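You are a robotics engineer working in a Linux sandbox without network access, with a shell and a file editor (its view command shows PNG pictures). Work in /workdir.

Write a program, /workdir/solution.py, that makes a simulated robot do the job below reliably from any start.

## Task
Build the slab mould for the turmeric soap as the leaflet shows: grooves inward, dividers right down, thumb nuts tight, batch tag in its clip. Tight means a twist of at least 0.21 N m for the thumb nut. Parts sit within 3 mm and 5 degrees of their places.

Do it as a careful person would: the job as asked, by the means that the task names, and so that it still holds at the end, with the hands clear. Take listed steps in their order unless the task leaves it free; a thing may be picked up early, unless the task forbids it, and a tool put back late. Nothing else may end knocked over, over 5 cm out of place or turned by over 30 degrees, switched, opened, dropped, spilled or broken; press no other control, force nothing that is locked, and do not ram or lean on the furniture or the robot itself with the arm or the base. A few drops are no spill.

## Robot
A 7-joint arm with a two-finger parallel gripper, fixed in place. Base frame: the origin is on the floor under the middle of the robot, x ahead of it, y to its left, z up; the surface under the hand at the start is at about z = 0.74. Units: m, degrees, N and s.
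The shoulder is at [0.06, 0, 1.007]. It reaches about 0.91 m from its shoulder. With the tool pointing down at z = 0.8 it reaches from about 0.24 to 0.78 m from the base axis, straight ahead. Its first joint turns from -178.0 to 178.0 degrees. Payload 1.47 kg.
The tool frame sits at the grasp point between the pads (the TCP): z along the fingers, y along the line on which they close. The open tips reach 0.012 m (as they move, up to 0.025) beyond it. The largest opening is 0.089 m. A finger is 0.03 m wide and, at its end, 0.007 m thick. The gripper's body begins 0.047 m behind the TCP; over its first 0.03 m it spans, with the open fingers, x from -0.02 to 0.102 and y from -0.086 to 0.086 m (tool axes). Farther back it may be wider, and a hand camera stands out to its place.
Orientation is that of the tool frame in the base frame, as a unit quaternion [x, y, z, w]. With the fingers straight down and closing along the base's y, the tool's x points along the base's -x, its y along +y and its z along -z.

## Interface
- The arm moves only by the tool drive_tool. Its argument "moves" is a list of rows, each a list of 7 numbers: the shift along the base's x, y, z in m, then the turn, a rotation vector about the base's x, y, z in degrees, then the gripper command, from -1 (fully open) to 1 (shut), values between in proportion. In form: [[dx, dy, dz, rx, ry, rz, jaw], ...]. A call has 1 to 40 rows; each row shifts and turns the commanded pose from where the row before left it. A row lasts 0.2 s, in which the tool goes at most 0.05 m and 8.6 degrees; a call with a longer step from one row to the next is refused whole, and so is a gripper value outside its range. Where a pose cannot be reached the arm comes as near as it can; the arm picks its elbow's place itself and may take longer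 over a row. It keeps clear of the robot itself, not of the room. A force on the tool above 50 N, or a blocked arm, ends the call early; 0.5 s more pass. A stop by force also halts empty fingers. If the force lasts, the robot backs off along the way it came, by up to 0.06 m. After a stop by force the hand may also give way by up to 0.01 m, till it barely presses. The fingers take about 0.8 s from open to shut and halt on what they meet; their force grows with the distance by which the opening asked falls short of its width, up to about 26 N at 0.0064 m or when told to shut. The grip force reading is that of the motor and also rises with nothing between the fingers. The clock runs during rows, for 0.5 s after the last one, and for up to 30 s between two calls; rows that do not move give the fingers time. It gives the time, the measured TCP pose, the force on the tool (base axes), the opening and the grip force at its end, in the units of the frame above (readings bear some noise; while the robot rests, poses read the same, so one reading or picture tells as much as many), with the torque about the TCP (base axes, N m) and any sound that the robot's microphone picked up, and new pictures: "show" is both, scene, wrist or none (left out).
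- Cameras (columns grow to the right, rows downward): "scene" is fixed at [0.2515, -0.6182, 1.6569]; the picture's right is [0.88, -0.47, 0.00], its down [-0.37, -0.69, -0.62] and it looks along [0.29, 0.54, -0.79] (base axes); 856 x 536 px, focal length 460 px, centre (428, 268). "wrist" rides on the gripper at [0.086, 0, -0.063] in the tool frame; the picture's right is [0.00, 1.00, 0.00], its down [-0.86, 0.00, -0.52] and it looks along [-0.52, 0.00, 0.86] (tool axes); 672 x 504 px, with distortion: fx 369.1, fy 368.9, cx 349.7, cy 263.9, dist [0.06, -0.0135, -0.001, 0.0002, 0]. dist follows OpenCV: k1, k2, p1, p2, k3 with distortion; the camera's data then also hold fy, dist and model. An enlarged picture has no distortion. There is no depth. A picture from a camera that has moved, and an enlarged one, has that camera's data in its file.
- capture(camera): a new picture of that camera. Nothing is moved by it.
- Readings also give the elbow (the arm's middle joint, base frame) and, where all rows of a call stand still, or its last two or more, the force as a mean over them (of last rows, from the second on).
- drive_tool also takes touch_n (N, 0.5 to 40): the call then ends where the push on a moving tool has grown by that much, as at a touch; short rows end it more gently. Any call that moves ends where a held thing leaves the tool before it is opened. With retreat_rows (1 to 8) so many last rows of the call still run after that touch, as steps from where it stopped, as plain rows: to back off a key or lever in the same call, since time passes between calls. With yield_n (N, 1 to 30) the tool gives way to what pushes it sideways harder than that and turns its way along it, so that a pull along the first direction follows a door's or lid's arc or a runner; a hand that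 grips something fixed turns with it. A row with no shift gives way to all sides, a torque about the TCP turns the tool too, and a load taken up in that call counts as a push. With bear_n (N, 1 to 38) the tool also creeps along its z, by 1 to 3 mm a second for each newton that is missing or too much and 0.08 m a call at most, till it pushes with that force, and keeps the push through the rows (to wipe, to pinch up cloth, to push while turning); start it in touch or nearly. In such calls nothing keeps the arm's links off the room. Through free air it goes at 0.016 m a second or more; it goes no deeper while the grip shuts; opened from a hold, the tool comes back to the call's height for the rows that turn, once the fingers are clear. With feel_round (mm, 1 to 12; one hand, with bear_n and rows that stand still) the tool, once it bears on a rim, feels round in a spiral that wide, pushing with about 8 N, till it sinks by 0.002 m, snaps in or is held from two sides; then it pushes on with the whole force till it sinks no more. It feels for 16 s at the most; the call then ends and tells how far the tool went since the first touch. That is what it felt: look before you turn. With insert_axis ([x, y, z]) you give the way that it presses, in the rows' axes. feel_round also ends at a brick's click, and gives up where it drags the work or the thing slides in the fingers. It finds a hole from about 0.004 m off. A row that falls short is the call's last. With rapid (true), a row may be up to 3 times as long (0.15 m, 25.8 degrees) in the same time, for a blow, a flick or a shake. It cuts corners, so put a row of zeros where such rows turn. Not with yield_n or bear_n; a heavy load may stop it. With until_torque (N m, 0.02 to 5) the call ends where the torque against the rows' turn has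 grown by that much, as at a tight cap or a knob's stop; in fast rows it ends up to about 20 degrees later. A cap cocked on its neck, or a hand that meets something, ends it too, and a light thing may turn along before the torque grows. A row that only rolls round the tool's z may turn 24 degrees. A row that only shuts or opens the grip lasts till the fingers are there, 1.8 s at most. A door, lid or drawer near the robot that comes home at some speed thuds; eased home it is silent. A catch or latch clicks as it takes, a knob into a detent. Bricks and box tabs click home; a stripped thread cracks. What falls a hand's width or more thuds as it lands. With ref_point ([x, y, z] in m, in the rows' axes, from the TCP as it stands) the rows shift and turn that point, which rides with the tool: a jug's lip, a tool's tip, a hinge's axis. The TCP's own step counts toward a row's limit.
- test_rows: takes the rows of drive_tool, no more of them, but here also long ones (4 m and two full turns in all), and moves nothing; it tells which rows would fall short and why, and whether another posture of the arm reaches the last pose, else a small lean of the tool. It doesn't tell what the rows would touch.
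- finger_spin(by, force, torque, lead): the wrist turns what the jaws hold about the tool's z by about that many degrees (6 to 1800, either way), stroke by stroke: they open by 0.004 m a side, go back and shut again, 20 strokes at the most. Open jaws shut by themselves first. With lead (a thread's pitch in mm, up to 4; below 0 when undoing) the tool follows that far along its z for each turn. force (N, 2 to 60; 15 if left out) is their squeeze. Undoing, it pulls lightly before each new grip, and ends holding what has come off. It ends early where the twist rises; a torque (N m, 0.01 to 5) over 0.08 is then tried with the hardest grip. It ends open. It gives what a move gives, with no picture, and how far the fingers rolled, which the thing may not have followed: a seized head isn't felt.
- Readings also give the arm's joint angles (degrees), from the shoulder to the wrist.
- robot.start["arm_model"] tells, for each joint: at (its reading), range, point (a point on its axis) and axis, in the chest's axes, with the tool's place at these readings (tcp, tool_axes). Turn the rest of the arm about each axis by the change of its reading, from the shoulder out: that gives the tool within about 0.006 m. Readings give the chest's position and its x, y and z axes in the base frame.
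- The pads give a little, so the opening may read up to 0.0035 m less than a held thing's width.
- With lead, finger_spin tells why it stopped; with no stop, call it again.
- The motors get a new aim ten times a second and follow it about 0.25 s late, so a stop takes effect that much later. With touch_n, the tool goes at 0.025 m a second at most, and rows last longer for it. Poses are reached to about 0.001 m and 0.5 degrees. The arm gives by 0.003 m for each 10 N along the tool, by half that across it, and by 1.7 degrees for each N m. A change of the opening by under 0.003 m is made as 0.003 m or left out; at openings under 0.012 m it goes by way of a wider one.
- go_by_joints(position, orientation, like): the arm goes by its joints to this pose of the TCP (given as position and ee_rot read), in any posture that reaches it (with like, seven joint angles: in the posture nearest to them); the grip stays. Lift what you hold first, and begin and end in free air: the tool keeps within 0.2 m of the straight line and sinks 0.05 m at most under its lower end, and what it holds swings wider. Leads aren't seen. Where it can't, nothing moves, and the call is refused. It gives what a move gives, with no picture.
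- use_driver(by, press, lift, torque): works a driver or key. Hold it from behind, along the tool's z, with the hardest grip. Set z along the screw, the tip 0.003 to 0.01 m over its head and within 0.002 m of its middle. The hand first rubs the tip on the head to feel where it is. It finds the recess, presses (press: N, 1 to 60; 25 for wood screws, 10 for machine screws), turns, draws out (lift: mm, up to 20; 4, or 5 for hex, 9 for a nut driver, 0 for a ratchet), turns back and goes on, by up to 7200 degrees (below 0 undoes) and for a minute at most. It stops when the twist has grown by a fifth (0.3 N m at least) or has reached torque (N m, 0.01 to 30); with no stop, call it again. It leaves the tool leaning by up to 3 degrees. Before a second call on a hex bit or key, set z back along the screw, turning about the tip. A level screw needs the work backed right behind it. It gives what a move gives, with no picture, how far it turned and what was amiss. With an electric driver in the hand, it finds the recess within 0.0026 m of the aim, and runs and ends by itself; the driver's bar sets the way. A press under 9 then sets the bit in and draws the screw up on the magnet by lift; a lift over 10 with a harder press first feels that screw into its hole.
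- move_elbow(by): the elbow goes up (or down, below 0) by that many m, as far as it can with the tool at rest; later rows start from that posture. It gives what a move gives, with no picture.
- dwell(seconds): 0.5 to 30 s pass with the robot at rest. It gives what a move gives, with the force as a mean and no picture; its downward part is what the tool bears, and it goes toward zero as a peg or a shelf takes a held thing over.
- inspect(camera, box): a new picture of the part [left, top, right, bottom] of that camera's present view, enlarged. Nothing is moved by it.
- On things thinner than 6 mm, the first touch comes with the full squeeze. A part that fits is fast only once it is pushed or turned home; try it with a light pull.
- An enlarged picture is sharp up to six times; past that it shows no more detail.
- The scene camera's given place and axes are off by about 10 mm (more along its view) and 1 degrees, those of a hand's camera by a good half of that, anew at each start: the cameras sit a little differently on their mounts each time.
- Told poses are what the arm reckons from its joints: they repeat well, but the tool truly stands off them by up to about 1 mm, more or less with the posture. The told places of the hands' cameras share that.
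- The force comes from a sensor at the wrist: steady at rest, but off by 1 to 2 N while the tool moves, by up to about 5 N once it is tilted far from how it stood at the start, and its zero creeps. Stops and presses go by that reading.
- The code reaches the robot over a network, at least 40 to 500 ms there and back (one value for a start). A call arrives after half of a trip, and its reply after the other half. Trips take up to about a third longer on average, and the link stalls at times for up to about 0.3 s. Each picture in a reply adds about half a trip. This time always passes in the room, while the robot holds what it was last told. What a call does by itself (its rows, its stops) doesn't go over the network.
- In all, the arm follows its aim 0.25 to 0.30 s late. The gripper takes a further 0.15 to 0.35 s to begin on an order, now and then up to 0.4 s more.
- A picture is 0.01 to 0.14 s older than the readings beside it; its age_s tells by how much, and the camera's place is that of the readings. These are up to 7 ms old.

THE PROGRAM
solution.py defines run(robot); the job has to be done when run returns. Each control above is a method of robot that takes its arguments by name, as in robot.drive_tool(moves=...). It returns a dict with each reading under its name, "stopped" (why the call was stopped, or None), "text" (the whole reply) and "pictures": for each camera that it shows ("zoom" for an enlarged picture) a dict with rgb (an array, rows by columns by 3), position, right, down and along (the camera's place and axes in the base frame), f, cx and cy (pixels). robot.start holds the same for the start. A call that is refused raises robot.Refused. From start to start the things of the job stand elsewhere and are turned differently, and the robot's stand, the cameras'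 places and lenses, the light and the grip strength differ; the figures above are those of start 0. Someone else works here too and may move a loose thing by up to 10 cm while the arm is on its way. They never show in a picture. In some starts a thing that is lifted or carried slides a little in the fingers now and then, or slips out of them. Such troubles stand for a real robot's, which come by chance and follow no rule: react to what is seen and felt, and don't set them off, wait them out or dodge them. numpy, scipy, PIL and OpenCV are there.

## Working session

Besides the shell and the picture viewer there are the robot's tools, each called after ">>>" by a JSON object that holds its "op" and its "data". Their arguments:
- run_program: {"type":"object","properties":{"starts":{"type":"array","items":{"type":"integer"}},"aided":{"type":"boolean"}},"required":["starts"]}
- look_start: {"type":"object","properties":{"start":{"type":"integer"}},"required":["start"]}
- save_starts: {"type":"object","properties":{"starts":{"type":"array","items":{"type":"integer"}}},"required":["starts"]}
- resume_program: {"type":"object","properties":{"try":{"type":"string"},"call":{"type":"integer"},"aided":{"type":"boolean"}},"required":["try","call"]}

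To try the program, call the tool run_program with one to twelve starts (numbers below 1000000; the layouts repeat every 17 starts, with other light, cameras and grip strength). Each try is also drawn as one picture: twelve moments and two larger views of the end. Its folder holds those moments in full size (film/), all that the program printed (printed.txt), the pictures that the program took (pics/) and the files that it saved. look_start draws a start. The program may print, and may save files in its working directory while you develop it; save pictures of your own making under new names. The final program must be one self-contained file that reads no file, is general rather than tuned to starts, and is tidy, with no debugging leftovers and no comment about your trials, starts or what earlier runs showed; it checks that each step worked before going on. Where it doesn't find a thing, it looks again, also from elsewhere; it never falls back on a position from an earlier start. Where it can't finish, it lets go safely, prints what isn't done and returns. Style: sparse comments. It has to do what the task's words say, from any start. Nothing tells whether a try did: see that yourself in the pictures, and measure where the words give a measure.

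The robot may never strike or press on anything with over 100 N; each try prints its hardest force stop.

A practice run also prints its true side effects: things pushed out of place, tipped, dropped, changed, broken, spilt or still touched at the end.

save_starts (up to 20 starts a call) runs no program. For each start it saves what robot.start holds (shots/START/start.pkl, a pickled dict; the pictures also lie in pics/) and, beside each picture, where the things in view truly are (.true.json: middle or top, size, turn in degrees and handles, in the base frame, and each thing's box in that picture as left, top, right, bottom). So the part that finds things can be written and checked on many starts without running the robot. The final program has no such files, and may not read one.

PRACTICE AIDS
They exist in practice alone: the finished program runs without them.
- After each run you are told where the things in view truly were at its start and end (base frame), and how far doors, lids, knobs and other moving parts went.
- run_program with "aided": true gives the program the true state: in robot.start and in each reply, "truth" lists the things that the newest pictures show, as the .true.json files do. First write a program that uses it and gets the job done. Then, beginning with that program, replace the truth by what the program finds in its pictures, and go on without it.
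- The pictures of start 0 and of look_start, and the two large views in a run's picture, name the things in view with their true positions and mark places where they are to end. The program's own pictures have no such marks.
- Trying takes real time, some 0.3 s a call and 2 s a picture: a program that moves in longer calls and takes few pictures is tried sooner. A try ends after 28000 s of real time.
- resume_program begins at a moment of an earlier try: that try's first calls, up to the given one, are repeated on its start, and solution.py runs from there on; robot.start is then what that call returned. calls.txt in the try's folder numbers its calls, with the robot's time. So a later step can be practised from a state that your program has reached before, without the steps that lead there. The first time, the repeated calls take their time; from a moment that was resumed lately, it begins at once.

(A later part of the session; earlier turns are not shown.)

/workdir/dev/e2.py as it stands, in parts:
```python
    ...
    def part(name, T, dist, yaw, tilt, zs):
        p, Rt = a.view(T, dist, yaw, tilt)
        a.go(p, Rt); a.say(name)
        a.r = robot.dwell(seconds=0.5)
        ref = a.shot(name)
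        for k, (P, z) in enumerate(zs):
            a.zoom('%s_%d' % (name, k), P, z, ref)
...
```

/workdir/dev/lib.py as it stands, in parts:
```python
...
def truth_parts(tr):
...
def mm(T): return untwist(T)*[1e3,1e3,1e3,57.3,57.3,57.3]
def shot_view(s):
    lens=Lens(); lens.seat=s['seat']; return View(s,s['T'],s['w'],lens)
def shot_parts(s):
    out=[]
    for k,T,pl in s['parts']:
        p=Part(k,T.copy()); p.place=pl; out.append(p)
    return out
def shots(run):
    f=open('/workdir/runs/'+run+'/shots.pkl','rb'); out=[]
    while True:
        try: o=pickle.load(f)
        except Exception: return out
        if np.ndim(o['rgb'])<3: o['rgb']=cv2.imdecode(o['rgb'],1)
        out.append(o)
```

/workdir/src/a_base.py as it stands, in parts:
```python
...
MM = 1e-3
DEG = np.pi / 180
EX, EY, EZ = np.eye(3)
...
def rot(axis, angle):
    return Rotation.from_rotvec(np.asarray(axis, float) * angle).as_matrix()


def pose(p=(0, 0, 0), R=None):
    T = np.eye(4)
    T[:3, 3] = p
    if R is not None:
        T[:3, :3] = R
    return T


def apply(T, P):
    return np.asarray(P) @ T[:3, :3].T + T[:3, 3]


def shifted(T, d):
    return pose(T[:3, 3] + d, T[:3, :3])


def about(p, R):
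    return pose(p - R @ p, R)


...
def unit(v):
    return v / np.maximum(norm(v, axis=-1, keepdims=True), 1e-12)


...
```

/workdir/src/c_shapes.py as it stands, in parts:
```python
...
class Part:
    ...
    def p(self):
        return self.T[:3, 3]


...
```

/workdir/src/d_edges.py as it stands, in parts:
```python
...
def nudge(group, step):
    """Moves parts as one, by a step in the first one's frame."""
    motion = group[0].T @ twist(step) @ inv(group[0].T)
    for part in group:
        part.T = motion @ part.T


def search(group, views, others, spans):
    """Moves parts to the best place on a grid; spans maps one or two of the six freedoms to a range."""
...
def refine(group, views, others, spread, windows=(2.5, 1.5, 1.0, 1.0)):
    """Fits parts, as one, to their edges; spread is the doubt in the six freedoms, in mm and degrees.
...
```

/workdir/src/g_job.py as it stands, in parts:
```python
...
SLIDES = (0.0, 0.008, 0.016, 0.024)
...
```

```bash
cd /workdir && sed -n 1,330p src/h_build.py
```

```text
    def study(self, p, height=0.22):
        """Three close pictures of a spot."""
        spot = apply(inv(self.site), p)
        return [self.peer(spot + [x, y, height], spot - 0.02 * EY, yaw, self.site) for x, y, yaw in CLOSE]

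    def examine(self, kind, T):
        """Measures a loose part that is at about T from close by, and lists it."""
        part = measure(kind, [T], self.study(T[:3, 3]), self.parts)
        log('   examined %.2f' % part.support, mm(inv(T) @ part.T), part.T[2, :3] * 100)  # dev
        if part.support < CREDIBLE:
            self.lost_at = T[:3, 3]
            raise Surprise(f"the {kind} is not where it was thought to be")
        part.examined = True
        self.loose.append(part)

    def locate(self, part):
        """Checks from above that a part is still where it was, and corrects its place."""
        view, before = self.look(), part.T
        group = [Part("frame", pose(part.p, rot(EZ, heading(part.T[:3, 0])))), part]
        if part.shape.half[0] > 0.05:
            search(group, [view], self.parts, {1: 0.006, 5: 0.03})
            search(group, [view], self.parts, {0: 0.006, 2: 0.003})
        else:
            search(group, [view], self.parts, {0: 0.006, 1: 0.006})
        support, count = refine(group, [view], self.parts, [3, 3, 0.3, 0.05, 0.05, 2])
        log('   locate %.2f %d' % (support, count), mm(inv(before) @ part.T))  # dev
        if support < 0.65 * part.support:
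            raise Surprise(f"the {part.kind} has moved")

    def fit_held(self, view, shifts, play=0.7):
        """The best fit of the held part after one of the shifts (slide in m, swing in degrees); play is its doubt along itself, in mm."""
        tool, part = self.arm.T, self.held
        along = unit(np.cross(tool[:3, 1], EZ))
        pads = pose(apply(tool, 0.01 * EZ), np.array([along, tool[:3, 1], np.cross(along, tool[:3, 1])]).T)
        yaw = 10 if part.kind == "thumb nut" else 0.2
        fits = []
        for shift in shifts:
            trial = Part(part.kind, part.T)
            group = [Part("frame", pads), trial]
            if shift:
                nudge(group, [0, 0, -shift[0], 0, shift[1] * DEG, 0])
                search(group, [view], self.parts, {2: 0.005, 4: 3 * DEG})
            if shift or play > 1:
                search(group, [view], self.parts, {0: 2 * play * MM})
            trial.support, _ = refine(group, [view], self.parts, [play, 0.3, 3 if shift else 0.4, 0.1, 1.5 if shift else 0.3, yaw])
            fits.append((trial.support - (0.06 + 1.5 * abs(shift[0]) + 0.002 * abs(shift[1]) if shift else 0), trial))
        score, trial = max(fits, key=lambda fit: fit[0])
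        log('   in hand', np.array([fit[0] for fit in fits[:5]]) * 100, '%.2f' % trial.support, mm(inv(pads) @ trial.T @ inv(part.T) @ pads))  # dev
        return trial

    def measure_hold(self, view, play=0.7):
        """Finds how the held part now sits in the fingers, in which it may have slid or swung."""
        part = self.held
        trial = self.fit_held(view, [None] + [(slide, 0) for slide in SLIDES], play)
        if trial.support < max(part.support - 0.12, 0.68):
            trial = self.fit_held(view, [None, *product(SLIDES, (0, 5, -5, 10, -10, 16, -16, 23, -23))], 3.5)
        part.T, self.grip.G = trial.T, inv(trial.T) @ self.arm.T

    # ------------------------------------------------------------ planning

    def is_clear(self, T, opening, part):
        """Whether the hand at T keeps clear of the table or board, the room and all parts but this one."""
        boxes, floor = hand_boxes(opening), np.clip(lowest(part.T, part.shape.boxes), TABLE, TRAY)
        near = [other for other in self.parts if other is not part and norm(other.p - T[:3, 3]) < 0.4]
        return lowest(T, boxes) > floor - 0.003 and all(
            gap(T, boxes, other.T, other.shape.hull) > 0.0015 for other in near + self.room)

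    def can_work(self, part, T, path, opening, lift):
        """Whether the hand can follow the path of a grip on the part at T, coming along its fingers, and rise by lift."""
        arm, poses = self.arm, [T @ G for G in path]
        start = poses[0]
        return (start[2, 2] < -0.3 and all(arm.reaches(P) for P in (*poses, shifted(poses[-1], lift * EZ)))
                and gap(start, hand_boxes(opening), T, part.shape.boxes) > 0.001
                and self.is_clear(start, opening, part) and self.is_clear(start @ pose(-0.035 * EZ), opening, part)
                and (abs(start[2, 1]) < 0.1 or arm.posture(start)[1] < 0.002))

    def choose(self, part, grips, goals, lift):
        """The easiest grip with which the part can be taken and brought to one of the goals, and that goal's number."""
        arm, able, options = self.arm, {}, []
        for grip in grips:
            start = part.T @ grip.path[0]
            failures = sum(max(0, 1 - apart(start, T) / 0.06) for T in self.failed)
            if arm.reaches(start) and failures < 1.2:
                options += [(grip.cost + 3 * failures + cost + max(abs(arm.swivel(start)), abs(arm.swivel(T @ grip.G))), k, grip)
                            for k, (cost, T) in enumerate(goals)]
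        for _, k, grip in sorted(options, key=lambda option: option[0]):
            if grip not in able:
                able[grip] = self.can_work(part, part.T, grip.path, grip.opening, min(lift, 0.03))
            if able[grip] and self.can_work(part, goals[k][1], [grip.G], grip.width + 0.008, lift):
                return grip, k
        return None

    def plan(self, part):
        """A grip and a place for a part that can be put in as it stands or lies."""
        kind, leaning = part.kind, abs(part.T[2, 1]) > 0.3 and part.kind not in ("clamp bar", "thumb nut")
        if kind == "thumb nut" and part.T[2, 2] < 0.99:
            return None
        places = self.placings(kind)
        goals = [(cost, self.base.T @ place) for cost, place in places]
        for _ in range(1 + (leaning and "wall" in kind)):
            grips = (lever_grips(part) if leaning else []) + (self.standing_grips(part) if abs(part.T[2, 1]) < 0.85 else [])
            choice = self.choose(part, grips, goals, ENTRY[kind] + 0.03)
            if choice:
                return choice[0], places[choice[1]][1]
            if leaning and "wall" in kind:
                part.T = part.T @ END_OVER_END
        return None

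    def standing_grips(self, part):
        racked = any(other.kind == "rack" and apart(other.T, part.T) < 0.005 for other in self.room)
        return top_grips(part) + (leaning_grips(part) if "wall" in part.kind and not racked else [])

    # ------------------------------------------------------------ taking and setting down

    def pick(self, part, grip, lift=0.03):
        arm = self.arm
        arm.jaw = jaw_for(grip.opening)
        self.travel(part.T @ grip.path[0] @ pose(-0.02 * EZ))
        self.locate(part)
        path = [part.T @ G for G in grip.path]
        near = arm.within_reach(path[0] @ pose(-0.04 * EZ))
        arm.move(self.raised(near))
        short = self.creep(near, step=0.02) or self.creep(path[0], step=0.01)
        earlier_failures, self.failed = self.failed, self.failed + [path[0], path[0] @ HALF_TURN]
        if short > 0.008:
            self.withdraw()
            raise Surprise("the fingers met something")
        if not short and lowest(path[0], hand_boxes(grip.width)) < lowest(part.T, part.shape.hull) + 0.001 and len(path) == 1:
            short = self.creep(shifted(path[0], -0.003 * EZ), touch=3, step=0.002)
        if short:
            arm.move(shifted(arm.T, (tip_reach(grip.width) - tip_reach(grip.opening) + 0.0004) * EZ))
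        arm.grip(0)
        for T in path[1:]:
            arm.move(T, step=0.002, rest=3)
        log('   gripped %.1f short %.1f' % (arm.opening * 1e3, short * 1e3))  # dev
        if abs(arm.opening - grip.width + 0.001) > min(0.004, 0.6 * grip.width):
            arm.grip(grip.opening)
            self.withdraw()
            raise Surprise(f"the fingers missed the {part.kind}")
        astray = untwist(inv(arm.T) @ path[-1])
        grip.G = grip.G @ inv(twist(astray * [1, 0, 1, 0, 1, 0]))
        self.loose.remove(part)
        self.held, self.grip, self.taken_at = part, grip, part.T
        upright = apart(grip.path[-1], grip.G) < 0.008
        trial = self.fit_held(self.look(), [None] if upright else [None, (0, 0), (0.006, 0), (-0.006, 0)], 2 if upright else 4)
        part.support, grip.G = trial.support, inv(trial.T) @ arm.T
        if lift and self.creep(shifted(arm.aim, lift * EZ), touch=12, step=0.01):
            self.release()
            raise Surprise(f"the {part.kind} is caught")
        self.failed = earlier_failures

    def set_down(self, goal, fall=np.eye(4)):
        """Lowers the held part onto whatever is under the goal, lets go, and measures it where it has fallen."""
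        kind, arm = self.held.kind, self.arm
        self.travel(shifted(goal @ self.grip.G, 0.03 * EZ))
        self.creep(arm.within_reach(shifted(goal @ self.grip.G, 0.025 * EZ)), step=0.02)
        self.creep(shifted(goal @ self.grip.G, -0.012 * EZ), touch=4, step=0.003)
        sunk = min(0, (arm.T @ inv(self.grip.G))[2, 3] - goal[2, 3])
        self.release()
        self.examine(kind, shifted(goal, sunk * EZ) @ fall)

    # ------------------------------------------------------------ parts that cannot be put in as they are

    def clearances(self, part, T):
        return np.array([gap(T, part.shape.hull, other.T, other.shape.hull) for other in self.parts + self.room if other is not part])

    def is_vacant(self, part, T):
        return self.clearances(part, T)[1:].min() > 0.003

    def shelf_goals(self, part):
        """The best places to lay a plate flat so that a finger gets under its top edge."""
        goals, levers = [], sorted(lever_grips(part), key=lambda grip: grip.cost)
        for shelf in shelves(part, self.mould):
            T = self.base.T @ shelf
            if self.is_vacant(part, shifted(T, 0.012 * EZ)) and gap(T, part.shape.hull, self.base.T, self.base.shape.hull[1:]) > 0.008:
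                grip = next((grip for grip in levers if self.can_work(part, T, grip.path, grip.opening + 0.002, 0.03)), None)
                if grip:
                    goals.append((grip.cost + 3 * norm(shelf[:2, 3]), T))
        log('   shelves', len(goals))  # dev
        return sorted(goals, key=lambda goal: goal[0])[:24]

    def nut_goals(self, part):
        """Poses in the middle of the emptied racks, at which a nut is turned toward upright by a quarter turn at most."""
        spots = [rack.p * [1, 1, 0] + (TRAY + 0.0085) * EZ for rack in self.room if rack.kind == "rack" and rack.shape.hull[1, 0, 0] > 0]
        spots = [p for p in spots if all(norm(p - other.p) > 0.06 for other in self.loose if other is not part)]
        tilt = rotvec_to_upright(part.T)
        turn = Rotation.from_rotvec(tilt * min(1, 90 * DEG / max(norm(tilt), 1e-6))).as_matrix() @ part.T[:3, :3]
        return [(2 * abs(norm(p[:2]) - 0.5), pose(p + 0.0055 * EZ * (norm(tilt) > 100 * DEG), rot(EZ, yaw * DEG) @ turn))
                for p in spots for yaw in range(0, 360, 45)]

    def transfers(self, part):
        """Ways to a better posture or place, the best first: each is grips, goals, and how the part falls when let go."""
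        kind, flatness, still = part.kind, abs(part.T[2, 1]), np.eye(4)
        if kind == "thumb nut":
            return [(nut_grips(part), self.nut_goals(part), still)]
        if kind == "clamp bar":
            side = np.sign(part.T[2, 1])
            turn = pose(R=rot(EX, -side * np.pi / 2))
            plate = Part(kind, part.T @ turn, Shape((208, 12, 34)))
            tip = turn @ tipped(plate, -45 * side, side) @ inv(turn)
            goals = [(0, self.base.T @ pose(0.056 * EZ, rot(EZ, k * np.pi / 2)) @ tip) for k in range(4)]
            return [([grip.turned(turn) for grip in edge_grips(plate)], goals, inv(tip))]
        flat = self.shelf_goals(part) if flatness > 0.7 or "wall" not in kind else []
        if "wall" in kind:
            middle = self.base.T @ pose(part.shape.half[2] * EZ)
            goals = [(0, middle), (0, middle @ HALF_TURN)] * bool(self.is_vacant(part, middle))
            ways = [(self.standing_grips(part) * bool(flatness < 0.85) + edge_grips(part), goals, still)]
        else:
            turn = upright_frame(part)
            up = np.sign((part.T @ turn)[2, 1])
            tip = turn @ tipped(part, 45 * up, -up) @ turn
            ways = [(edge_grips(part), [(cost, T @ tip) for cost, T in flat], inv(tip))]
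        if flatness > 0.7:
            ways.insert(int(flatness < 0.9), (flat_grips(part), flat, still))
        return ways

    def first_transfer(self, part, ways):
        for grips, goals, fall in ways:
            choice = self.choose(part, grips, goals, 0.03)
            if choice:
                return choice[0], goals[choice[1]][1], fall
        return None

    def finger_on(self, part, step):
        """A pose at which the shut fingertips rest on a part, and from which they can make this step."""
        top = (part.shape.half / np.maximum(np.abs(part.T[2, :3]), 1e-6)).min()
        lead = part.T[:3, 0] * (part.T[:3, 0] @ unit(step)) * part.shape.half[0]
        for ahead, pitch, yaw in product((0, 0.4, 0.8), (0, 15, 30, 45, 55), (0, 45, -45, 90, -90)):
            R = hand(heading(part.p - self.arm.shoulder) + yaw * DEG, pitch * DEG)
            T = pose(part.p + top * EZ + ahead * lead + R @ [0.015 * np.sign(pitch), 0, -tip_reach(0)], R)
            if all(self.arm.reaches(P) and self.is_clear(P, 0.005, part) for P in (T, shifted(T, step / 2), shifted(T, step))):
                return T
        return None

    def drags(self, part):
        """The free ways to slide a part, the shortest first: each is a step and the pose of the fingers."""
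        least = np.minimum(self.clearances(part, part.T) - 0.002, 0.003)
        bounds = np.minimum(apply(inv(self.site), part.p)[:2] - 0.008, BENCH_CORNER)
        for length, turn in product((0.03, 0.06, 0.1, 0.14, 0.17), (0, 180, 90, -90, 45, -45, 135, -135)):
            step = rot(EZ, heading(part.T[:3, 0]) + turn * DEG) @ EX * length
            free = all((self.clearances(part, shifted(part.T, share * step)) > least).all() for share in (0.25, 0.5, 0.75, 1))
            T = self.finger_on(part, step) if free and (apply(inv(self.site), part.p + step)[:2] > bounds).all() else None
            if T is not None:
                yield step, T

    def drag(self, part, ways, last_resort):
        """Slides a part, with the fingertips pressed on it, to where it can be taken; as a last resort, to where it has most room."""
        arm, start, options = self.arm, part.T, []
        for step, T in self.drags(part):
            part.T = shifted(start, step - 0.01 * unit(step))
            helps, part.T = bool(self.plan(part) or self.first_transfer(part, ways)), start
            if helps or last_resort:
                options.append((helps + self.clearances(part, shifted(start, step)).min() + 0.05 * norm(step), step, T))
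            if helps:
                break
        if not options:
            return False
        _, step, T = max(options, key=lambda option: option[0])
        log('   drag', step * 1e3, T[:3, 2] * 100)  # dev
        arm.jaw = jaw_for(0.005)
        self.travel(T)
        self.locate(part)
        self.creep(arm.within_reach(shifted(T, 0.02 * EZ)), step=0.02)
        if self.creep(shifted(T, -0.012 * EZ), touch=3, step=0.003):
            arm.move(shifted(arm.T, -0.0035 * EZ), rest=2)
            self.creep(shifted(arm.aim, step), touch=10)
        self.withdraw()
        self.loose.remove(part)
        self.examine(part.kind, shifted(start, step))
        return True

    def rearrange(self, part, last_resort):
        """Brings a part into a better posture or place; tells whether it could."""
        ways = self.transfers(part)
        transfer = self.first_transfer(part, ways)
        if transfer is None:
            return self.drag(part, ways, last_resort)
        log('   transfer cost %.2f' % transfer[0].cost, mm(transfer[0].G), 'open %.0f' % (transfer[0].opening * 1e3), len(transfer[0].path))  # dev
        self.pick(part, transfer[0])
        self.set_down(*transfer[1:])
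        return True

    # ------------------------------------------------------------ putting in

    def guides(self, kind, place):
        """The parts of the mould whose grooves or slots take a part at this place."""
        kinds = ("long wall", "short wall", "long divider") if "wall" in kind or "divider" in kind else ()
        return [part for part in self.mould if part.kind in kinds and abs(part.place[:3, 0] @ place[:3, 0]) < 0.5]

    def target(self, kind, place):
        """Where a part belongs, given where the grooves and slots that take it truly stand."""
        goal, ends, slots = self.base.T @ place, [], []
        for guide in self.guides(kind, place):
            along = (guide.place[:3, 3] - place[:3, 3]) @ place[:3, 0]
            point = apply(inv(goal) @ guide.T @ inv(guide.place) @ place, along * EX)
            (ends if "wall" in guide.kind else slots).append(point * [1, 1, 0])
        if len(ends) < 2:
            return goal
        first, last = sorted(ends, key=lambda point: point[0])
        middle = (first + last) / 2
        if slots:
            middle = middle + np.clip((np.mean(slots, axis=0) - middle) * [1, 0.5, 0], -0.001, 0.001)
        return goal @ pose(middle, rot(EZ, heading(last - first)))

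    def hover(self, place, play):
        """Brings the held part over its place and measures both; returns the pose at which it belongs."""
        arm, kind = self.arm, self.held.kind
        self.travel(shifted(self.base.T @ place @ self.grip.G, (ENTRY[kind] + 0.018) * EZ))
        for _ in range(3):
            before = self.grip.G
            self.creep(shifted(self.base.T @ place @ before, (ENTRY[kind] + 0.018) * EZ), step=0.02)
            arm.rest()
            self.check_hold()
            view = self.look()
            self.measure_hold(view, play)
            if self.track_mould([view]) or self.track_mould([view], 0.012):
                for guide in self.guides(kind, place):
                    refine([guide], [view], self.parts + [self.held], [0.3, 0.3, 0, 0, 0, 0.15])
            if apart(before, self.grip.G) < 0.006:
                break
            arm.shift(0.02 * EZ)
        return self.target(kind, place)

    def lower(self, goal, heights, touch=8):
        """Brings the held part down by stages, averaging out the arm's lag; tells whether it came freely to the last stage."""
        arm = self.arm
        for stage, height in enumerate(heights, 1):
            arm.aim = arm.between(arm.aim, arm.T, 1 / stage)
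            stop = arm.move(shifted(goal @ self.grip.G, height * EZ), step=0.003, turn=DEG, rest=4, touch_n=touch)
```

```bash
cd /workdir && sed -n 330,600p src/h_build.py
```

```text
            stop = arm.move(shifted(goal @ self.grip.G, height * EZ), step=0.003, turn=DEG, rest=4, touch_n=touch)
            log('   lower', mm(inv(shifted(goal, height * EZ)) @ arm.T @ inv(self.grip.G)))  # dev
            self.check_hold()
            if stop:
                break
        return stage == len(heights)

    def enter(self, goal):
        """Feels the held part into the first millimetres of its guides."""
        arm, entry, free = self.arm, ENTRY[self.held.kind], self.arm.load
        if not self.lower(goal, entry + np.array([0.011, 0.005, -0.006])):
            return False
        for radius in (0.0012, 0.002, 0.0028, None):
            force, torque = arm.load - free
            log('   load %.1f %.2f' % (force, torque))  # dev
            if force < 2.5 and abs(torque) < 0.1 and self.height_left(goal, look=True) < entry - 0.003:
                return True
            if radius is None:
                return False
            turn = np.arange(1, 13) * np.pi / 6
            eight = np.c_[np.sin(turn), np.sin(2 * turn), -turn / turn[-1] * 0.0012 / radius] * radius
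            arm.drive([shifted(arm.aim, goal[:3, :3] @ step) for step in eight])
            arm.shift(-0.002 * EZ * (force < 6), step=0.001, rest=4)
            self.check_hold()

    def height_left(self, goal, look=False):
        """How far the held part is above its seat; after a look, its higher end."""
        if look:
            self.measure_hold(self.look())
        ends = self.held.shape.half * [[-1, 0, 0], [1, 0, 0]] * look
        left = (apply(self.arm.T @ inv(self.grip.G), ends) - apply(goal, ends))[:, 2].max()
        log('   left %.1f' % (left * 1e3))  # dev
        return left

    def interlock(self, goal):
        """Pecks round with the held cross divider until its slots and those of the long dividers take each other."""
        arm = self.arm
        self.creep(shifted(goal @ self.grip.G, (SLOT_THROAT + 0.006) * EZ), touch=6)
        free = arm.load
        for peck in range(14):
            spot = goal @ pose(rot(EZ, 2.4 * peck) @ EX * np.sqrt(peck) * [0.00055, 0.00035, 0]) @ self.grip.G
            arm.move(pose([*spot[:2, 3], arm.aim[2, 3]], spot[:3, :3]), rest=1)
            stop = self.creep(shifted(spot, (SLOT_THROAT - 0.003) * EZ), touch=4, step=0.001)
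            force, torque = arm.load - free
            log('   peck %.1f %.2f' % (force, torque), mm(inv(goal) @ arm.T @ inv(self.grip.G))[:3])  # dev
            if not stop and force < 2 and abs(torque) < 0.06:
                return True
            arm.shift((arm.T[2, 3] + 0.0012 - arm.aim[2, 3]) * EZ, rest=1)
            if peck % 4 == 2:
                arm.move(*[shifted(arm.aim, goal[:3, 0] * s) for s in (0.0028, -0.0028, 0)], step=0.001)
                self.measure_hold(self.look())
        return False

    def sink(self, goal):
        """Pushes the held part down to its seat, levelling and shaking it where it sticks."""
        arm = self.arm
        # A firm push would make the tag spring aslant as it is let go.
        push, step = (3, 0.001) if self.held.kind == "batch tag" else (8, 0.005)
        for attempt in range(4):
            T = arm.T @ inv(self.grip.G)
            tilt = rotvec(goal[:3, :3] @ T[:3, :3].T) @ goal[:3, 1]
            if abs(tilt) > 0.7 * DEG:
                arm.move(about(T[:3, 3], rot(goal[:3, 1], tilt)) @ arm.aim, turn=DEG)
            self.creep(shifted(arm.aim, ((goal @ self.grip.G)[2, 3] - 0.012 - arm.aim[2, 3]) * EZ), push, step)
            if self.height_left(goal) < 0.0015 or self.height_left(goal, look=True) < 0.002:
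                return True
            shakes = np.array([(0, 1), (0, -1), (0, 0), (1, 0), (-1, 0), (0, 0)]) * 0.0006 * (attempt + 2)
            arm.drive([shifted(arm.aim, goal[:3, :2] @ shake) for shake in np.repeat(shakes, 2, axis=0)])
        return self.height_left(goal) < min(0.02, ENTRY[self.held.kind] / 2)

    def onto_stud(self, goal):
        """Lowers the held nut until it rests on the start of the thread."""
        arm = self.arm
        if not self.lower(goal, (0.022, 0.015, 0.0), touch=6):
            return False
        if self.height_left(goal) > THREAD:
            arm.drive([arm.aim] * 3, bear_n=8, feel_round=3)
            log('   felt', arm.reply['text'][arm.reply['text'].rfind(']]') + 2:])  # dev
            arm.aim = arm.T
            self.check_hold()
        return any(0.002 < self.height_left(goal, look) < THREAD for look in (False, True))

    def spin(self, by, torque):
        """Turns the nut between the fingers; tells whether its twist rose to the torque asked for."""
        arm = self.arm
        arm.reply = self.robot.finger_spin(by=by, lead=1.0, torque=torque)
        arm.aim, arm.jaw = arm.T, jaw_for(0.038)
        log('   spin', arm.reply['text'][arm.reply['text'].rfind(']]') + 2:].replace('\n', '; '), 'z %.1f' % (arm.T[2, 3] * 1e3))  # dev
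        return "rose to the torque" in (arm.reply["stopped"] or "")

    def tighten(self, goal):
        """Runs the held nut down its stud until it is twice found tight; asks for less where the fingers slip round it."""
        arm, tight = self.arm, 0
        arm.shift((arm.T[2, 3] - arm.aim[2, 3] - 0.001) * EZ)
        self.held = None
        seat = goal[2, 3] + 0.0085 - 0.012 + tip_reach(0.028)
        for torque in TORQUES:
            tight += self.spin(90 if tight else 1800, torque)
            if tight == 2 or "nothing" in (arm.reply["stopped"] or ""):
                break
            self.creep(pose([*goal[:2, 3], seat], hand(heading(arm.aim[:3, 0]))), step=0.002)
        arm.grip(0.042)
        arm.shift(0.06 * EZ, step=0.015)
        arm.unwind()
        if tight < 2:
            self.lost_at = goal[:3, 3]
            raise Surprise("the nut did not come tight")

    def put_in(self, place):
        """Puts the held part into its place and returns its pose there; puts it back if it will not go in."""
        part, arm = self.held, self.arm
        for attempt in range(5):
            goal = self.hover(place, 0.7 + min(attempt, 2))
            if part.kind == "thumb nut" and self.onto_stud(goal):
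                self.tighten(goal)
                return goal
            if part.kind != "thumb nut" and self.enter(goal) and (part.kind != "cross divider" or self.interlock(goal)) and self.sink(goal):
                self.release()
                return goal
            log('   BACK OUT')  # dev
            rise = (goal @ self.grip.G)[2, 3] + ENTRY[part.kind] + 0.03 - arm.aim[2, 3]
            if self.creep(shifted(arm.aim, max(rise, 0.02) * EZ), touch=20):
                self.release()
                raise Surprise(f"the {part.kind} is stuck")
        self.set_down(self.taken_at)
        raise Surprise(f"the {part.kind} does not go in")

    # ------------------------------------------------------------ checking

    def register(self, view, part):
        """Takes the arm's small errors out of a view, by all of the mould but this part."""
        known, before = [other for other in self.mould if other is not part], self.base.T
        search(known, [view], self.parts, {0: 0.003, 1: 0.003})
        support, count = refine(known, [view], self.parts, [1.5, 1.5, 1, 0.2, 0.2, 0.3])
        log('   register %.2f %d' % (support, count), mm(inv(before) @ self.base.T))  # dev
        back = before @ inv(self.base.T)
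        view.told = back @ view.told
        for other in known:
            other.T = back @ other.T

    def misfit(self, part, views):
        """The part as the views show it, or None if they show it in its place."""
        others = [other for other in self.parts if other is not part]
        trial, nut = Part(part.kind, part.T), part.kind == "thumb nut"
        if nut:
            search([trial], views, others, {5: np.pi / 8})
        trial.support, count = refine([trial], views, others, [1, 1, 2, 0.5, 0.5, 10 if nut else 0.5])
        log('   check %.2f %d' % (trial.support, count), mm(inv(self.base.T @ part.place) @ trial.T))  # dev
        if trial.support < 0.75:
            starts = [shifted(part.T, z * EZ) for z in (0, 0.008, 0.018, 0.03)] + [part.T @ tipped(part, a, 0) for a in (6, -6)]
            trial = best_fit(part.kind, [trial.T] + starts, views, others, 0.6)
            log('   recheck %.2f' % trial.support, mm(inv(self.base.T @ part.place) @ trial.T))  # dev
        if trial.support > 0.55 and self.offset(trial, part.place) < FIT:
            part.T = shifted(trial.T, (part.p[2] - trial.p[2]) * EZ) if nut else part.T
            return None
        return trial

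    def offset(self, part, place):
        """How far the ends of a part's top are beside or above where they belong."""
        marks = part.shape.half * [[-1, 0, 1], [1, 0, 1]] * [part.kind != "thumb nut", 1, 1]
        return norm(np.maximum(apply(part.T, marks) - apply(self.base.T @ place, marks), [-1, -1, 0]), axis=1).max()

    def confirm(self, part):
        """Checks from above and aslant that a part is in its place, and measures where all others now stand."""
        self.mould.append(part)
        top, views = apply(part.place, part.shape.half[2] * EZ), [self.overview()]
        for side in (1, -1) if part.kind == "batch tag" else (1 if top[0] >= 0 else -1,):
            views.append(self.peer(top + [-0.08 * side, 0.08, 0.2], top + [0.025 * side, -0.025, 0], 45 * side))
        for other in self.mould[2:-1]:
            refine([other], views[:1], self.parts, [1, 1, 0, 0, 0, 10 if "nut" in other.kind else 0.4])
        for view in views:
            self.register(view, part)
        astray = self.misfit(part, views)
        if astray is None:
            refine([part], views, self.parts, [1, 1, 0, 0, 0, 10 if "nut" in part.kind else 0.4])
            return
        log('   NOT IN PLACE')  # dev
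        self.mould.remove(part)
        if astray.support < 0.62:
            self.lost_at = part.p
            raise Surprise(f"the {part.kind} is not in its place")
        self.loose.append(astray)

    # ------------------------------------------------------------ the whole job

    def adopt(self, part):
        """Takes a loose part that has come to sit in a free place as put in; a nut there is tightened. Tells whether it sat so."""
        nut = part.kind == "thumb nut"
        place = min((place for _, place in self.placings(part.kind)), key=lambda place: apart(self.base.T @ place, part.T))
        goal = self.base.T @ place
        if nut and norm((part.p - goal[:3, 3])[:2]) < 0.004 and part.T[2, 2] > 0.97 and part.p[2] > goal[2, 3] - 0.004:
            choice = self.choose(part, top_grips(part), [(0, goal)], 0.02)
            if not choice:
                return False
            self.pick(part, choice[0], lift=0)
            self.lower(goal, (0.0,), touch=6)
            self.tighten(goal)
        elif self.offset(part, place) < FIT and apart(goal, part.T) < 0.01:
            self.loose.remove(part)
        else:
            return False
        log('# adopted', part.kind)  # dev
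        part.T, part.place = self.target(part.kind, place), place
        self.confirm(part)
        return True

    def is_in_the_way(self, part):
        """Whether a loose part lies on the mould, or on another loose part."""
        space = self.base.shape.hull[:1] * [1, 1, 0] + [[0, 0, 0], [0, 0, 0.1]]
        return gap(self.base.T, space, part.T, part.shape.hull) < 0 or any(
            other.p[2] < part.p[2] and gap(part.T, part.shape.hull, other.T, other.shape.hull) < 0.001 for other in self.loose)

    def add(self, kind):
        """Puts in one part of this kind, or gets one ready for it."""
        for part in [part for part in self.loose if part.kind == kind and not part.examined]:
            if part.support < SURE or part.T[2, 2] < 0.98:
                self.loose.remove(part)
                self.examine(kind, part.T)
        parts = [part for part in self.loose if part.kind == kind]
        if not parts:
            raise Surprise(f"no {kind} is in sight")
        if any(self.adopt(part) for part in parts):
            return
        for group in ([part for part in parts if self.is_in_the_way(part)], parts):
            plans = [(part, *plan) for part in group for plan in [self.plan(part)] if plan]
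            if plans:
                part, grip, place = max(plans, key=lambda plan: abs(plan[1].G[0, 2]) - norm(plan[0].p - self.base.p) / 10)
                log('#', kind, apply(inv(self.site), part.p) * 1e3, part.T[2, :3] * 100, 'cost %.2f' % grip.cost, 'G', mm(grip.G)[:3], 'z', grip.G[:3, 2] * 100, '%.0fs' % self.arm.reply['time_s'])  # dev
                self.pick(part, grip)
                part.T, part.place = self.put_in(place), place
                return self.confirm(part)
            if group: log('# rearrange', kind, [(apply(inv(self.site), part.p) * 1e3, part.T[2, :3] * 100) for part in group])  # dev
            if any(self.rearrange(part, group is parts) for part in group):
                return
        raise Surprise(f"there is no way to take the {kind}")

    def build(self):
        self.survey("long wall", self.begin())
        for kind in PLACES:
            setbacks = 0
            for _ in range(len(PLACES[kind]) + 20):
                if not self.free_places(kind):
                    break
                try:
                    self.add(kind)
                except Surprise as surprise:
                    log('SURPRISE', surprise)  # dev
                    setbacks += 1
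                    if setbacks > 8:
                        raise Trouble(str(surprise)) from None
                    self.survey(kind)
            if self.free_places(kind):
                raise Trouble(f"a {kind} does not stay in its place")

    def stand_clear(self):
        """Sets down anything still held, and lifts the hand clear."""
        arm = self.arm
        if self.held:
            arm.move(pose([*arm.aim[:2, 3], TABLE], arm.aim[:3, :3]), step=0.005, touch_n=4)
            self.release()
        arm.move(self.raised(shifted(arm.aim, 0.03 * EZ)))
```

```bash
cd /workdir/dev && cat t22.py; cat t26.py; cat t27.py; cat ed.py; ls ../runs | tail -30; ls ../runs/*/shots.pkl 2>/dev/null | wc -l; df -h /workdir | tail -1; free -m
```

```text
"""offline test of locate and the in-hand fits against the truth, from priors that are off"""
from lib import *
import collections
class A: pass
class R: start=pickle.load(open('/workdir/shots/0/start.pkl','rb'))
res=collections.defaultdict(list); rng=np.random.default_rng(1)
for run in sys.argv[1:]:
    S=shots(run)
    for i,s in enumerate(S):
        if s['name'] not in ('locate','pick','hover') or not s['truth']: continue
        v=shot_view(s); ps=shot_parts(s); job=Job(R); job.mould=[p for p in ps if p.place is not None or p.kind in('base','clip')]; job.loose=[p for p in ps if p not in job.mould]
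        job.arm=A(); job.arm.T=s['T']; job.look=lambda: v
        if s['name']=='locate':
            part=min(job.loose,key=lambda p:norm(p.p-apply(s['T'],0.03*EZ))+0*p.p[2]) 
            part=min(job.loose,key=lambda p:norm(np.cross(p.p-s['T'][:3,3],s['T'][:3,2])))
        else: part=Part(s['held'][0],s['T']@inv(s['held'][1]))
        tp=[p for p in truth_parts(s['truth']) if p.kind==part.kind]
        if not tp or part.kind=='thumb nut': continue
        t=min(tp,key=lambda p:norm(p.p-part.p))
        e0=(inv(part.T)@t.T)[:3,3]
        if norm(e0[1:])>0.003 or part.T[2,2]<0.99 or t.tilt>2 or abs(e0[0])>0.02: continue
        T0=part.T@pose([e0[0]*(abs(e0[0])>0.0025),0,0])
        for off in ((0,-3,3) if s['name']=='locate' else (0,-2,2) if s['name']=='pick' else (0,-6,6)):
            part.T=T0@pose([off*MM,0,0]); part.support=0.85
            try:
                if s['name']=='locate': job.locate(part); T=part.T; sup=0
                else:
                    job.held=part; job.grip=Grip(inv(part.T)@s['T'],0.004,0)
                    if s['name']=='pick': tr=job.fit_held(v,[None],2); T=tr.T; sup=tr.support
                    else: job.measure_hold(v,0.7 if off==0 else 3.7); T=part.T; sup=0
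                e=(inv(T)@t.T)[:3,3]*1e3
            except Surprise: e=np.array([99,0,0.])
            res[part.kind,s['name'],abs(off)].append((*e,run[4:],i))
for k in sorted(res):
    E=np.array([r[:3] for r in res[k]],float); a=np.abs(E)
    bad=[(r[3],r[4],round(r[0],1)) for r in res[k] if abs(r[0])>2.2]
    print('%-14s %-7s %d n=%3d'%(*k,len(E)),'x med %.1f p90 %.1f'%(np.median(a[:,0]),np.percentile(a[:,0],90)),'z p90 %.1f max %.1f'%(np.percentile(a[:,2],90),a[:,2].max()),'bad',len(bad),bad[:2])
"""held part: believed (before the fit) vs true, for a range of shots"""
from lib import *
for a in sys.argv[1:]:
    run,i,j=a.split(':'); S=shots(run)
    for n in range(int(i),int(j)+1):
        s=S[n]
        if not s['held']: continue
        part=Part(s['held'][0],s['T']@inv(s['held'][1]))
        tp=[p for p in truth_parts(s['truth'] or []) if p.kind==part.kind]
        if not tp: continue
        t=min(tp,key=lambda p:norm(p.p-part.p))
        print(run[4:],n,s['name'],'true-believed',(inv(part.T)@t.T)[:3,3]*1e3,'believed tilt %.1f'%(np.arcsin(part.T[2,0])*57.3),'true tilt',t.tilt,'| true in tool',(inv(s['T'])@t.T)[:3,3]*1e3)
"""true changes of the hold between pick and the first hover"""
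from lib import *
for d in sorted(sum((glob.glob('../runs/%s*/shots.pkl'%a) for a in sys.argv[1:]),[])):
    run=d.split('/')[2]; f=open(d,'rb'); S=[]
    while True:
        try: S.append(pickle.load(f))
        except Exception: break
    out=[]; n=0
    def tr(s):
        part=Part(s['held'][0],s['T']@inv(s['held'][1])); tp=[p for p in truth_parts(s['truth'] or []) if p.kind==part.kind and norm(p.p-part.p)<0.04]
        return tp and min(tp,key=lambda p:norm(p.p-part.p))
    for i,(a,b) in enumerate(zip(S,S[1:])):
        if a['name']=='pick' and b['name']=='hover' and tr(a) and tr(b):
            n+=1; e=tr(b).p-apply(b['T']@inv(a['T']),tr(a).p); x=unit(np.cross(b['T'][:3,1],EZ))
            if norm(e)>0.0025 or tr(b).tilt>1: out.append('%s%d(%.0f %.0f t%d)'%(''.join(w[0] for w in b['held'][0].split()),i+1,e@x*1e3,e[2]*1e3,tr(b).tilt))
    if out: print(run,n,' '.join(out))
def sub(path, old, new):
    path = '/workdir/src/' + path
    s = open(path).read(); assert s.count(old) == 1, (path, old, s.count(old)); open(path, 'w').write(s.replace(old, new))
def span(path, start, end, new):
    path = '/workdir/src/' + path
    s = open(path).read(); i = s.index(start); j = s.index(end, i) if end else len(s); open(path, 'w').write(s[:i] + new + s[j:])
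031_start11
031_start4
032_start122
032_start125
032_start127
032_start129
032_start134
032_start135
032_start155
032_start160
033_start170
033_start171
033_start172
033_start173
033_start174
033_start175
033_start176
033_start177
033_start178
033_start179
034_start180
034_start181
034_start182
034_start183
034_start184
034_start185
034_start186
034_start187
034_start189
034_start194
45
/dev/vda        252G  2.5G   79G   4% /
               total        used        free      shared  buff/cache   available
Mem:            3984         351        2741          13        1114        3633
Swap:              0           0           0
```

```bash
cd /workdir/dev && cat t20.py; cat t23.py; cat sum.py; cat seg.sh; ls
```

```text
from lib import *
import time
WANT={"clamp bar":2,"cross divider":4,"long divider":2,"long wall":2,"short wall":2,"batch tag":1,"thumb nut":4}
def redo(run):
    S=shots(run); idx=[i for i,s in enumerate(S) if s['name']=='survey'][:9]
    lens=Lens(); lens.seat=S[idx[0]]['seat']; lens.cast=S[idx[0]]['cast']; mould=shot_parts(S[idx[0]])[:2]
    mk=lambda s: View(s,s['T'],s['w'],lens)
    first=[mk(s) for s in S[:idx[0]] if s['name']=='begin'][-5:]
    lens.blur=blur_of(mould[0],first)
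    V=[mk(S[i]) for i in [idx[0]-1]+idx]
    tr=[]
    for i in idx:
        for t in truth_parts(S[i]['truth'] or []):
            if not any(q.kind==t.kind and norm(q.p-t.p)<.003 for q in tr): tr.append(t)
    return S,lens,mould,first,V,tr
if __name__=='__main__':
  VERB[0]='-v' in sys.argv
  for run in [a for a in sys.argv[1:] if a!='-v']:
    S,lens,mould,first,V,tr=redo(run); t0=time.time()
    F=find_parts(V,mould,WANT); t1=time.time(); s0=mm(lens.seat); n0=len(F)
    sup=calibrate(lens,mould[0],F,first+V,(2.5,1.5,1.5,1,1)); mould[1].T=mould[0].T; t2=time.time()
    F=find_parts(V,mould,WANT,F)
    print(run,'blur %.2f'%lens.blur,'t %.0f %.0f %.0f'%(t1-t0,t2-t1,time.time()-t2),n0,len(F),'cal %.2f'%sup,mm(lens.seat)-s0,' '.join('%s%s%.0f'%(p.kind[0],p.kind.split()[1][0],p.support*100) for p in F))
    for p in tr:
        if p.kind=='base': continue
        c=[f for f in F if f.kind==p.kind]; f=min(c,key=lambda f:norm(f.p-p.p)) if c else None
        if f is None or norm(f.p-p.p)>.003 or p.tilt or ('wall' in p.kind and f.T[:3,0]@p.T[:3,0]<.99) or f.T[2,2]<.998:
            print('   ',p.kind,p.p*1e3,'tilt',p.tilt,*(() if f is None else ((f.p-p.p)*1e3,'tilt %.0f'%np.degrees(np.arccos(f.T[2,2])),'x.x %.2f'%(f.T[:3,0]@p.T[:3,0]),'%.2f'%f.support)))
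    for f in F:
        if f.kind=='thumb nut' and f.T[2,2]<.998: print('    found nut',f.p*1e3,'tilt %.0f'%np.degrees(np.arccos(f.T[2,2])),'%.2f'%f.support)
  import resource; print('mem',resource.getrusage(resource.RUSAGE_SELF).ru_maxrss//1024)
"""offline: every survey after the first, redone with the present finder; RUN[:n]"""
from lib import *
import time,re
def surveys(run):
    S=shots(run); L=open('/workdir/runs/%s/log.txt'%run).read().split('\n'); out=[]; last=0
    for l in L:
        m=re.match(r'\s+\[(\d+) ',l)
        if m: last=int(m.group(1))
        if l.startswith('survey'):
            n=int(l.split(' seat')[0].split()[-1]); out.append((last-n+1,last+1,l.split(' seat')[0]))
    return S,out
def setup(S,a,b):
    lens=Lens(); lens.seat=S[a+1]['seat']; lens.cast=S[a+1]['cast']; mk=lambda s: View(s,s['T'],s['w'],lens)
    ps=shot_parts(S[a+1]); mould=[p for p in ps if p.place is not None or p.kind in('base','clip')]
    lens.blur=blur_of(shot_parts(S[9])[0],[mk(s) for s in S[:12] if s['name']=='begin'][-5:])
    k=a-1
    while k>0 and S[k]['name'] in('overview','search_base'): k-=1
    earlier=[p for p in shot_parts(S[k]) if p.place is None and p.kind not in('base','clip')]
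    wanted={n:len(PLACES[n])-sum(p.kind==n for p in mould) for n in PLACES}
    return [mk(s) for s in S[a:b]],mould,wanted,earlier
def tag(F): return ' '.join('%s%s%.0f'%(p.kind[0],p.kind.split()[1][0],p.support*100) for p in F)
if __name__=='__main__':
  VERB[0]='-v' in sys.argv
  for arg in [a for a in sys.argv[1:] if a[0]!='-']:
    run,*which=arg.split(':'); S,ss=surveys(run)
    for n,(a,b,line) in enumerate(ss):
        if (which and str(n) not in which[0].split(',')) or not n: continue
        V,mould,wanted,earlier=setup(S,a,b)
        if '-l' in sys.argv: print(run,n,a,b,line,'| want',sum(wanted.values())); continue
        t=time.time(); F=find_parts(V[:10],mould,wanted,earlier); n1=len(F); k=10
        while k<min(len(V),16) and (len(F)<sum(wanted.values()) or min(p.support for p in F)<SURE): k+=3; F=find_parts(V[:k],mould,wanted,F)
        old=line.split()[1:-1]
        print(run,n,'shots %d-%d'%(a,b),'want',sum(wanted.values()),'was',len(old),[o for o in old if int(o[2:])<83],'now',n1,len(F),tag([p for p in F if p.support<SURE]),'%.0fs'%(time.time()-t),flush=True)
        if which:
            for p in F:
                if p.T[2,2]<0.995 or p.p[2]>0.79: print('    ',p.kind,p.p*1e3,p.T[2,:3],'%.2f'%p.support)
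"""one line per run: outcome, troubles, true end errors"""
from lib import *
import re, os
def true_errors(tr):
    ps=truth_parts(tr); b=[p for p in ps if p.kind=='base']
    if not b: return 'no base'
    b=b[0]; out=[]
    if b.T[:2,1]@b.T[:2,3]<0: b.T=b.T@HALF_TURN
    worst=0; bad=[]
    for kind in PLACES:
        for pl in PLACES[kind]:
            c=[inv(b.T@pl)@p.T for p in ps if p.kind==kind]
            if not c or kind=='thumb nut': continue
            T=min(c,key=lambda T:norm(T[:3,3])); e=norm(T[:3,3])*1e3
            if e>2.5: bad.append('%s %s'%(kind,np.round(T[:3,3]*1e3)))
            else: worst=max(worst,e)
    return 'worst %.1f'%worst+(' BAD %d %s'%(len(bad),bad[:2]) if bad else '')
for d in sorted(sum((glob.glob('runs/'+a+'*') for a in sys.argv[1:]),[]),key=lambda d:(d[:8],int(d.split('start')[1]))):
    if not os.path.exists(d+'/log.txt'): print(d,'no log'); continue
    L=open(d+'/log.txt').read(); ls=L.strip().split('\n')
    ev=[]; cur=''
    for l in ls:
        if l.startswith('# '):
            w=l.split(); cur=w[1][0]+w[2][0]
            if w[1] in('rearrange','adopted'): ev.append(w[1][:5]+':'+w[2][0]+w[3][0])
        for key,tag in (('BACK OUT','back'),('CANNOT','cannot'),('NOT IN PLACE','notin'),('travel short','short'),('DROPPED','DROP'),('refused','refused'),('recheck','recheck'),('felt','felt')):
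            if key in l: ev.append(cur+':'+tag)
        if l.startswith('SURPRISE') and 'slipped' not in l: ev.append('['+l[9:]+']')
    ev2=[]
    for e in ev:
        if ev2 and ev2[-1][0]==e: ev2[-1][1]+=1
        else: ev2.append([e,1])
    sup=[float(x) for x in re.findall(r'  check (\S+)',L)]
    err=''
    if os.path.exists(d+'/shots.pkl'):
        S=shots(d[5:])
        if S and S[-1]['truth']: err=true_errors(S[-1]['truth'])
    s=int(d.split('start')[1])
    print(d[5:],'L%d'%(s%17),ls[-1][:70],'|',err,'| minchk %.2f |'%min(sup+[1]),' '.join(e+('x%d'%n if n>1 else '') for e,n in ev2)[:420])
#!/bin/bash
# seg.sh RUN n [m]: compact log of the n-th..m-th '#' sections
awk -v a=$2 -v b=${3:-$2} '/^#/{n++} n>=a&&n<=b' /workdir/runs/$1/log.txt | grep -v -E "stop: stopped in row|register|guess|fallen|lower \[|^   mould" | sed -E 's/^ +//; s/ +/ /g; s/\[ /[/g; s/in hand \[[^]]*\]/hand/; s/\[([0-9]+) [a-z_]+ [0-9]+s\]/<\1>/; s/-0\. /0 /g; s/0\. /0 /g; s/-?0\. ?\]/0]/g' | awk '{printf "%s%s",(/^#|^Trace|^File|Error|SURP|BACK/?"\n":" |"),$0}' | sed -E "s,( \|<[0-9]+>)+( \|<[0-9]+>),\2,g"; echo
a.py
cal.pkl
cal0.py
crop.py
e2.py
e3.py
e4.py
ed.py
final_027.py
harness.py
job0.py
job1.py
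job2.py
kin.py
lay.py
layouts.pkl
lib.py
meas.py
meas2.py
mini.py
mk.sh
mont.py
old
prelude.py
run_all.py
run_drag.py
run_drop.py
run_elbow.py
run_lever.py
run_nut.py
run_resume.py
run_spin.py
run_survey.py
run_tag.py
seg.sh
show.py
shw.py
sides.py
src_018
src_026
src_032
src_033
st.py
stages.py
state
sum.py
t1.py
t10.py
t11.py
t12.py
t13.py
t14.py
t15.py
t16.py
t17.py
t18.py
t19.py
t2.py
t20.py
t21.py
t22.py
t23.py
t24.py
t25.py
t26.py
t27.py
t3.py
t4.py
t5.py
t6.py
t7.py
t8.py
t9.py
want.txt
```

```bash
cd /workdir/dev && cat lib.py | head -80; cat > t28.py <<'EOF'
"""all in-hand hypotheses for perturbed beliefs -> /tmp/hyp_RUN.pkl"""
from lib import *
def hyp(part,tool,view,others,shift,play):
    along = unit(np.cross(tool[:3, 1], EZ))
    pads = pose(apply(tool, 0.01 * EZ), np.array([along, tool[:3, 1], np.cross(along, tool[:3, 1])]).T)
    trial = Part(part.kind, part.T); group=[Part("frame", pads), trial]; doubt=[play,.3,.4,.1,.3,.2]
    if shift:
        slide,swing=shift
        nudge(group,[0,0,-slide,0,(swing or 0)*DEG,0])
        search(group,[view],others,{2:.005} if swing is None else {2:.005,4:3*DEG})
        doubt[2]=3; doubt[4]=.3 if swing is None else 1.5
    if shift or play>1: search(group,[view],others,{0:2*play*MM})
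    sup,n=refine(group,[view],others,doubt)
    return sup,n,mm(inv(pads)@trial.T@inv(part.T)@pads),trial.T
if __name__=='__main__':
 rng=np.random.default_rng(2)
 for run in sys.argv[1:]:
    S=shots(run); out=[]
    for i,s in enumerate(S):
        if s['name'] not in ('hover','height_left') or not s['truth'] or not s['held'] or s['held'][0]=='thumb nut': continue
        if s['name']=='height_left' and rng.random()<.6: continue
        v=shot_view(s); ps=shot_parts(s); part=Part(s['held'][0],s['T']@inv(s['held'][1]))
        tp=[p for p in truth_parts(s['truth']) if p.kind==part.kind]
        if not tp: continue
        t=min(tp,key=lambda p:norm(p.p-part.p)); e0=(inv(part.T)@t.T)[:3,3]
        if abs(e0[1])>.003 or abs(part.T[2,0])>.015 or t.tilt>0 or abs(e0[0])>.02 or abs(e0[2])>.04: continue
        T0=part.T@pose([e0[0]*(abs(e0[0])>.0025),0,e0[2]*(abs(e0[2])>.002)])
        tool=s['T']; c=apply(tool,.01*EZ)
        for slide,swing in ((0,0),(rng.uniform(3,26),0),(0,rng.choice([-1,1])*rng.uniform(2,6)),(rng.uniform(0,10),rng.choice([-1,1])*rng.uniform(6,12))):
            part.T=shifted(about(c,rot(tool[:3,1],swing*DEG))@T0,slide*MM*EZ)
            H=[]
            for shift,play in [(None,.7),(None,3.5)]+[((a,None),p) for a in SLIDES for p in (.7,3.5)]+[((a,b),2.) for a in SLIDES for b in (0,5,-5,10,-10,15,-15)]:
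                sup,n,d,T=hyp(part,tool,v,ps,shift,play)
                ends=part.shape.half*[[-1,0,-1],[1,0,-1]]
                e=(apply(T,ends)-apply(T0,ends))@T0[:3,:3]*1e3
                H.append((shift,play,sup,n,d,e))
            out.append(dict(run=run,i=i,name=s['name'],kind=part.kind,slide=slide,swing=swing,H=H))
    pickle.dump(out,open('/tmp/hyp_%s.pkl'%run,'wb')); print(run,len(out),flush=True)
EOF
(time python t28.py 033_start17{0,1,2,3,4,5,6,7,8,9}) > /tmp/a.txt 2>&1 &
(time python t28.py 034_start18{2,0,1,3,4,5,6,7,9} 034_start194) > /tmp/b.txt 2>&1 &
sleep 240; cat /tmp/a.txt /tmp/b.txt
```

```text
import sys, pickle, glob
sys.path.insert(0,'/workdir')
import numpy as np, cv2
VERB=[0]
def load(*names):
    g={'log':lambda *a: VERB[0] and print(*a),'mm':lambda T: g['untwist'](T)*[1e3,1e3,1e3,57.3,57.3,57.3]}
    fs=sorted(glob.glob('/workdir/src/*.py'))
    exec(compile(''.join(open(f).read() for f in fs),'allsrc','exec'),g)
    return g
globals().update(load())
np.set_printoptions(precision=2,suppress=True,linewidth=170)
def save(name,im): cv2.imwrite(name,np.ascontiguousarray(im[...,::-1]))
def tile(ims,nc):
    h=max(i.shape[0] for i in ims); w=max(i.shape[1] for i in ims)
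    W=np.zeros((h*((len(ims)+nc-1)//nc),w*nc,3),np.uint8)
    for k,i in enumerate(ims): W[h*(k//nc):h*(k//nc)+i.shape[0],w*(k%nc):w*(k%nc)+i.shape[1]]=i
    return W
KIND={'long mould wall':'long wall','short mould wall':'short wall','mould base':'base'}
def truth_parts(tr):
    out=[]
    for t in tr:
        k=KIND.get(t['name'],t['name'])
        if k not in SHAPES: continue
        c=np.array(t['centre'],float); yaw=t['yaw']*DEG
        if k=='base': c[2]=0.76
        if k=='clamp bar': yaw+=np.pi/2
        p=Part(k,pose(c,rot(EZ,yaw))); p.tilt=t.get('tilt',0); p.true=p.T.copy(); out.append(p)
    return out
def load_run(path):
    S=pickle.load(open(path+'/shots.pkl','rb')); lens=Lens()
    V={s['name']:View(s,s['T'],s['w'],lens) for s in S}
    parts=[]
    for s in S:
        for p in truth_parts(s['truth'] or []):
            if not any(q.kind==p.kind and np.linalg.norm(q.p-p.p)<0.005 for q in parts): parts.append(p)
    return V,parts,lens
def overlay(view,parts,others=None,scale=1,gain=1):
    im=cv2.resize(np.clip(view.rgb*gain,0,255).astype(np.uint8),None,fx=scale,fy=scale,interpolation=cv2.INTER_CUBIC)
    for p in parts:
        t=Trace(p,view,parts if others is None else others,3)
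        if not t.n: continue
        o,c=t.nearest(1.0)
        for uv,oo,cc in zip(t.uv,o,c):
            q=(uv+.5)*scale-.5
            cv2.circle(im,(int(round(q[0])),int(round(q[1]))),1 if scale>1 else 0,(0,255,0) if cc>.3 and abs(oo)<1 else (255,0,0),-1)
    return im
def mm(T): return untwist(T)*[1e3,1e3,1e3,57.3,57.3,57.3]
def shot_view(s):
    lens=Lens(); lens.seat=s['seat']; return View(s,s['T'],s['w'],lens)
def shot_parts(s):
    out=[]
    for k,T,pl in s['parts']:
        p=Part(k,T.copy()); p.place=pl; out.append(p)
    return out
def shots(run):
    f=open('/workdir/runs/'+run+'/shots.pkl','rb'); out=[]
    while True:
        try: o=pickle.load(f)
        except Exception: return out
        if np.ndim(o['rgb'])<3: o['rgb']=cv2.imdecode(o['rgb'],1)
        out.append(o)
033_start170 44
033_start171 56
033_start172 68
034_start182 36
034_start180 64
034_start181 60
```

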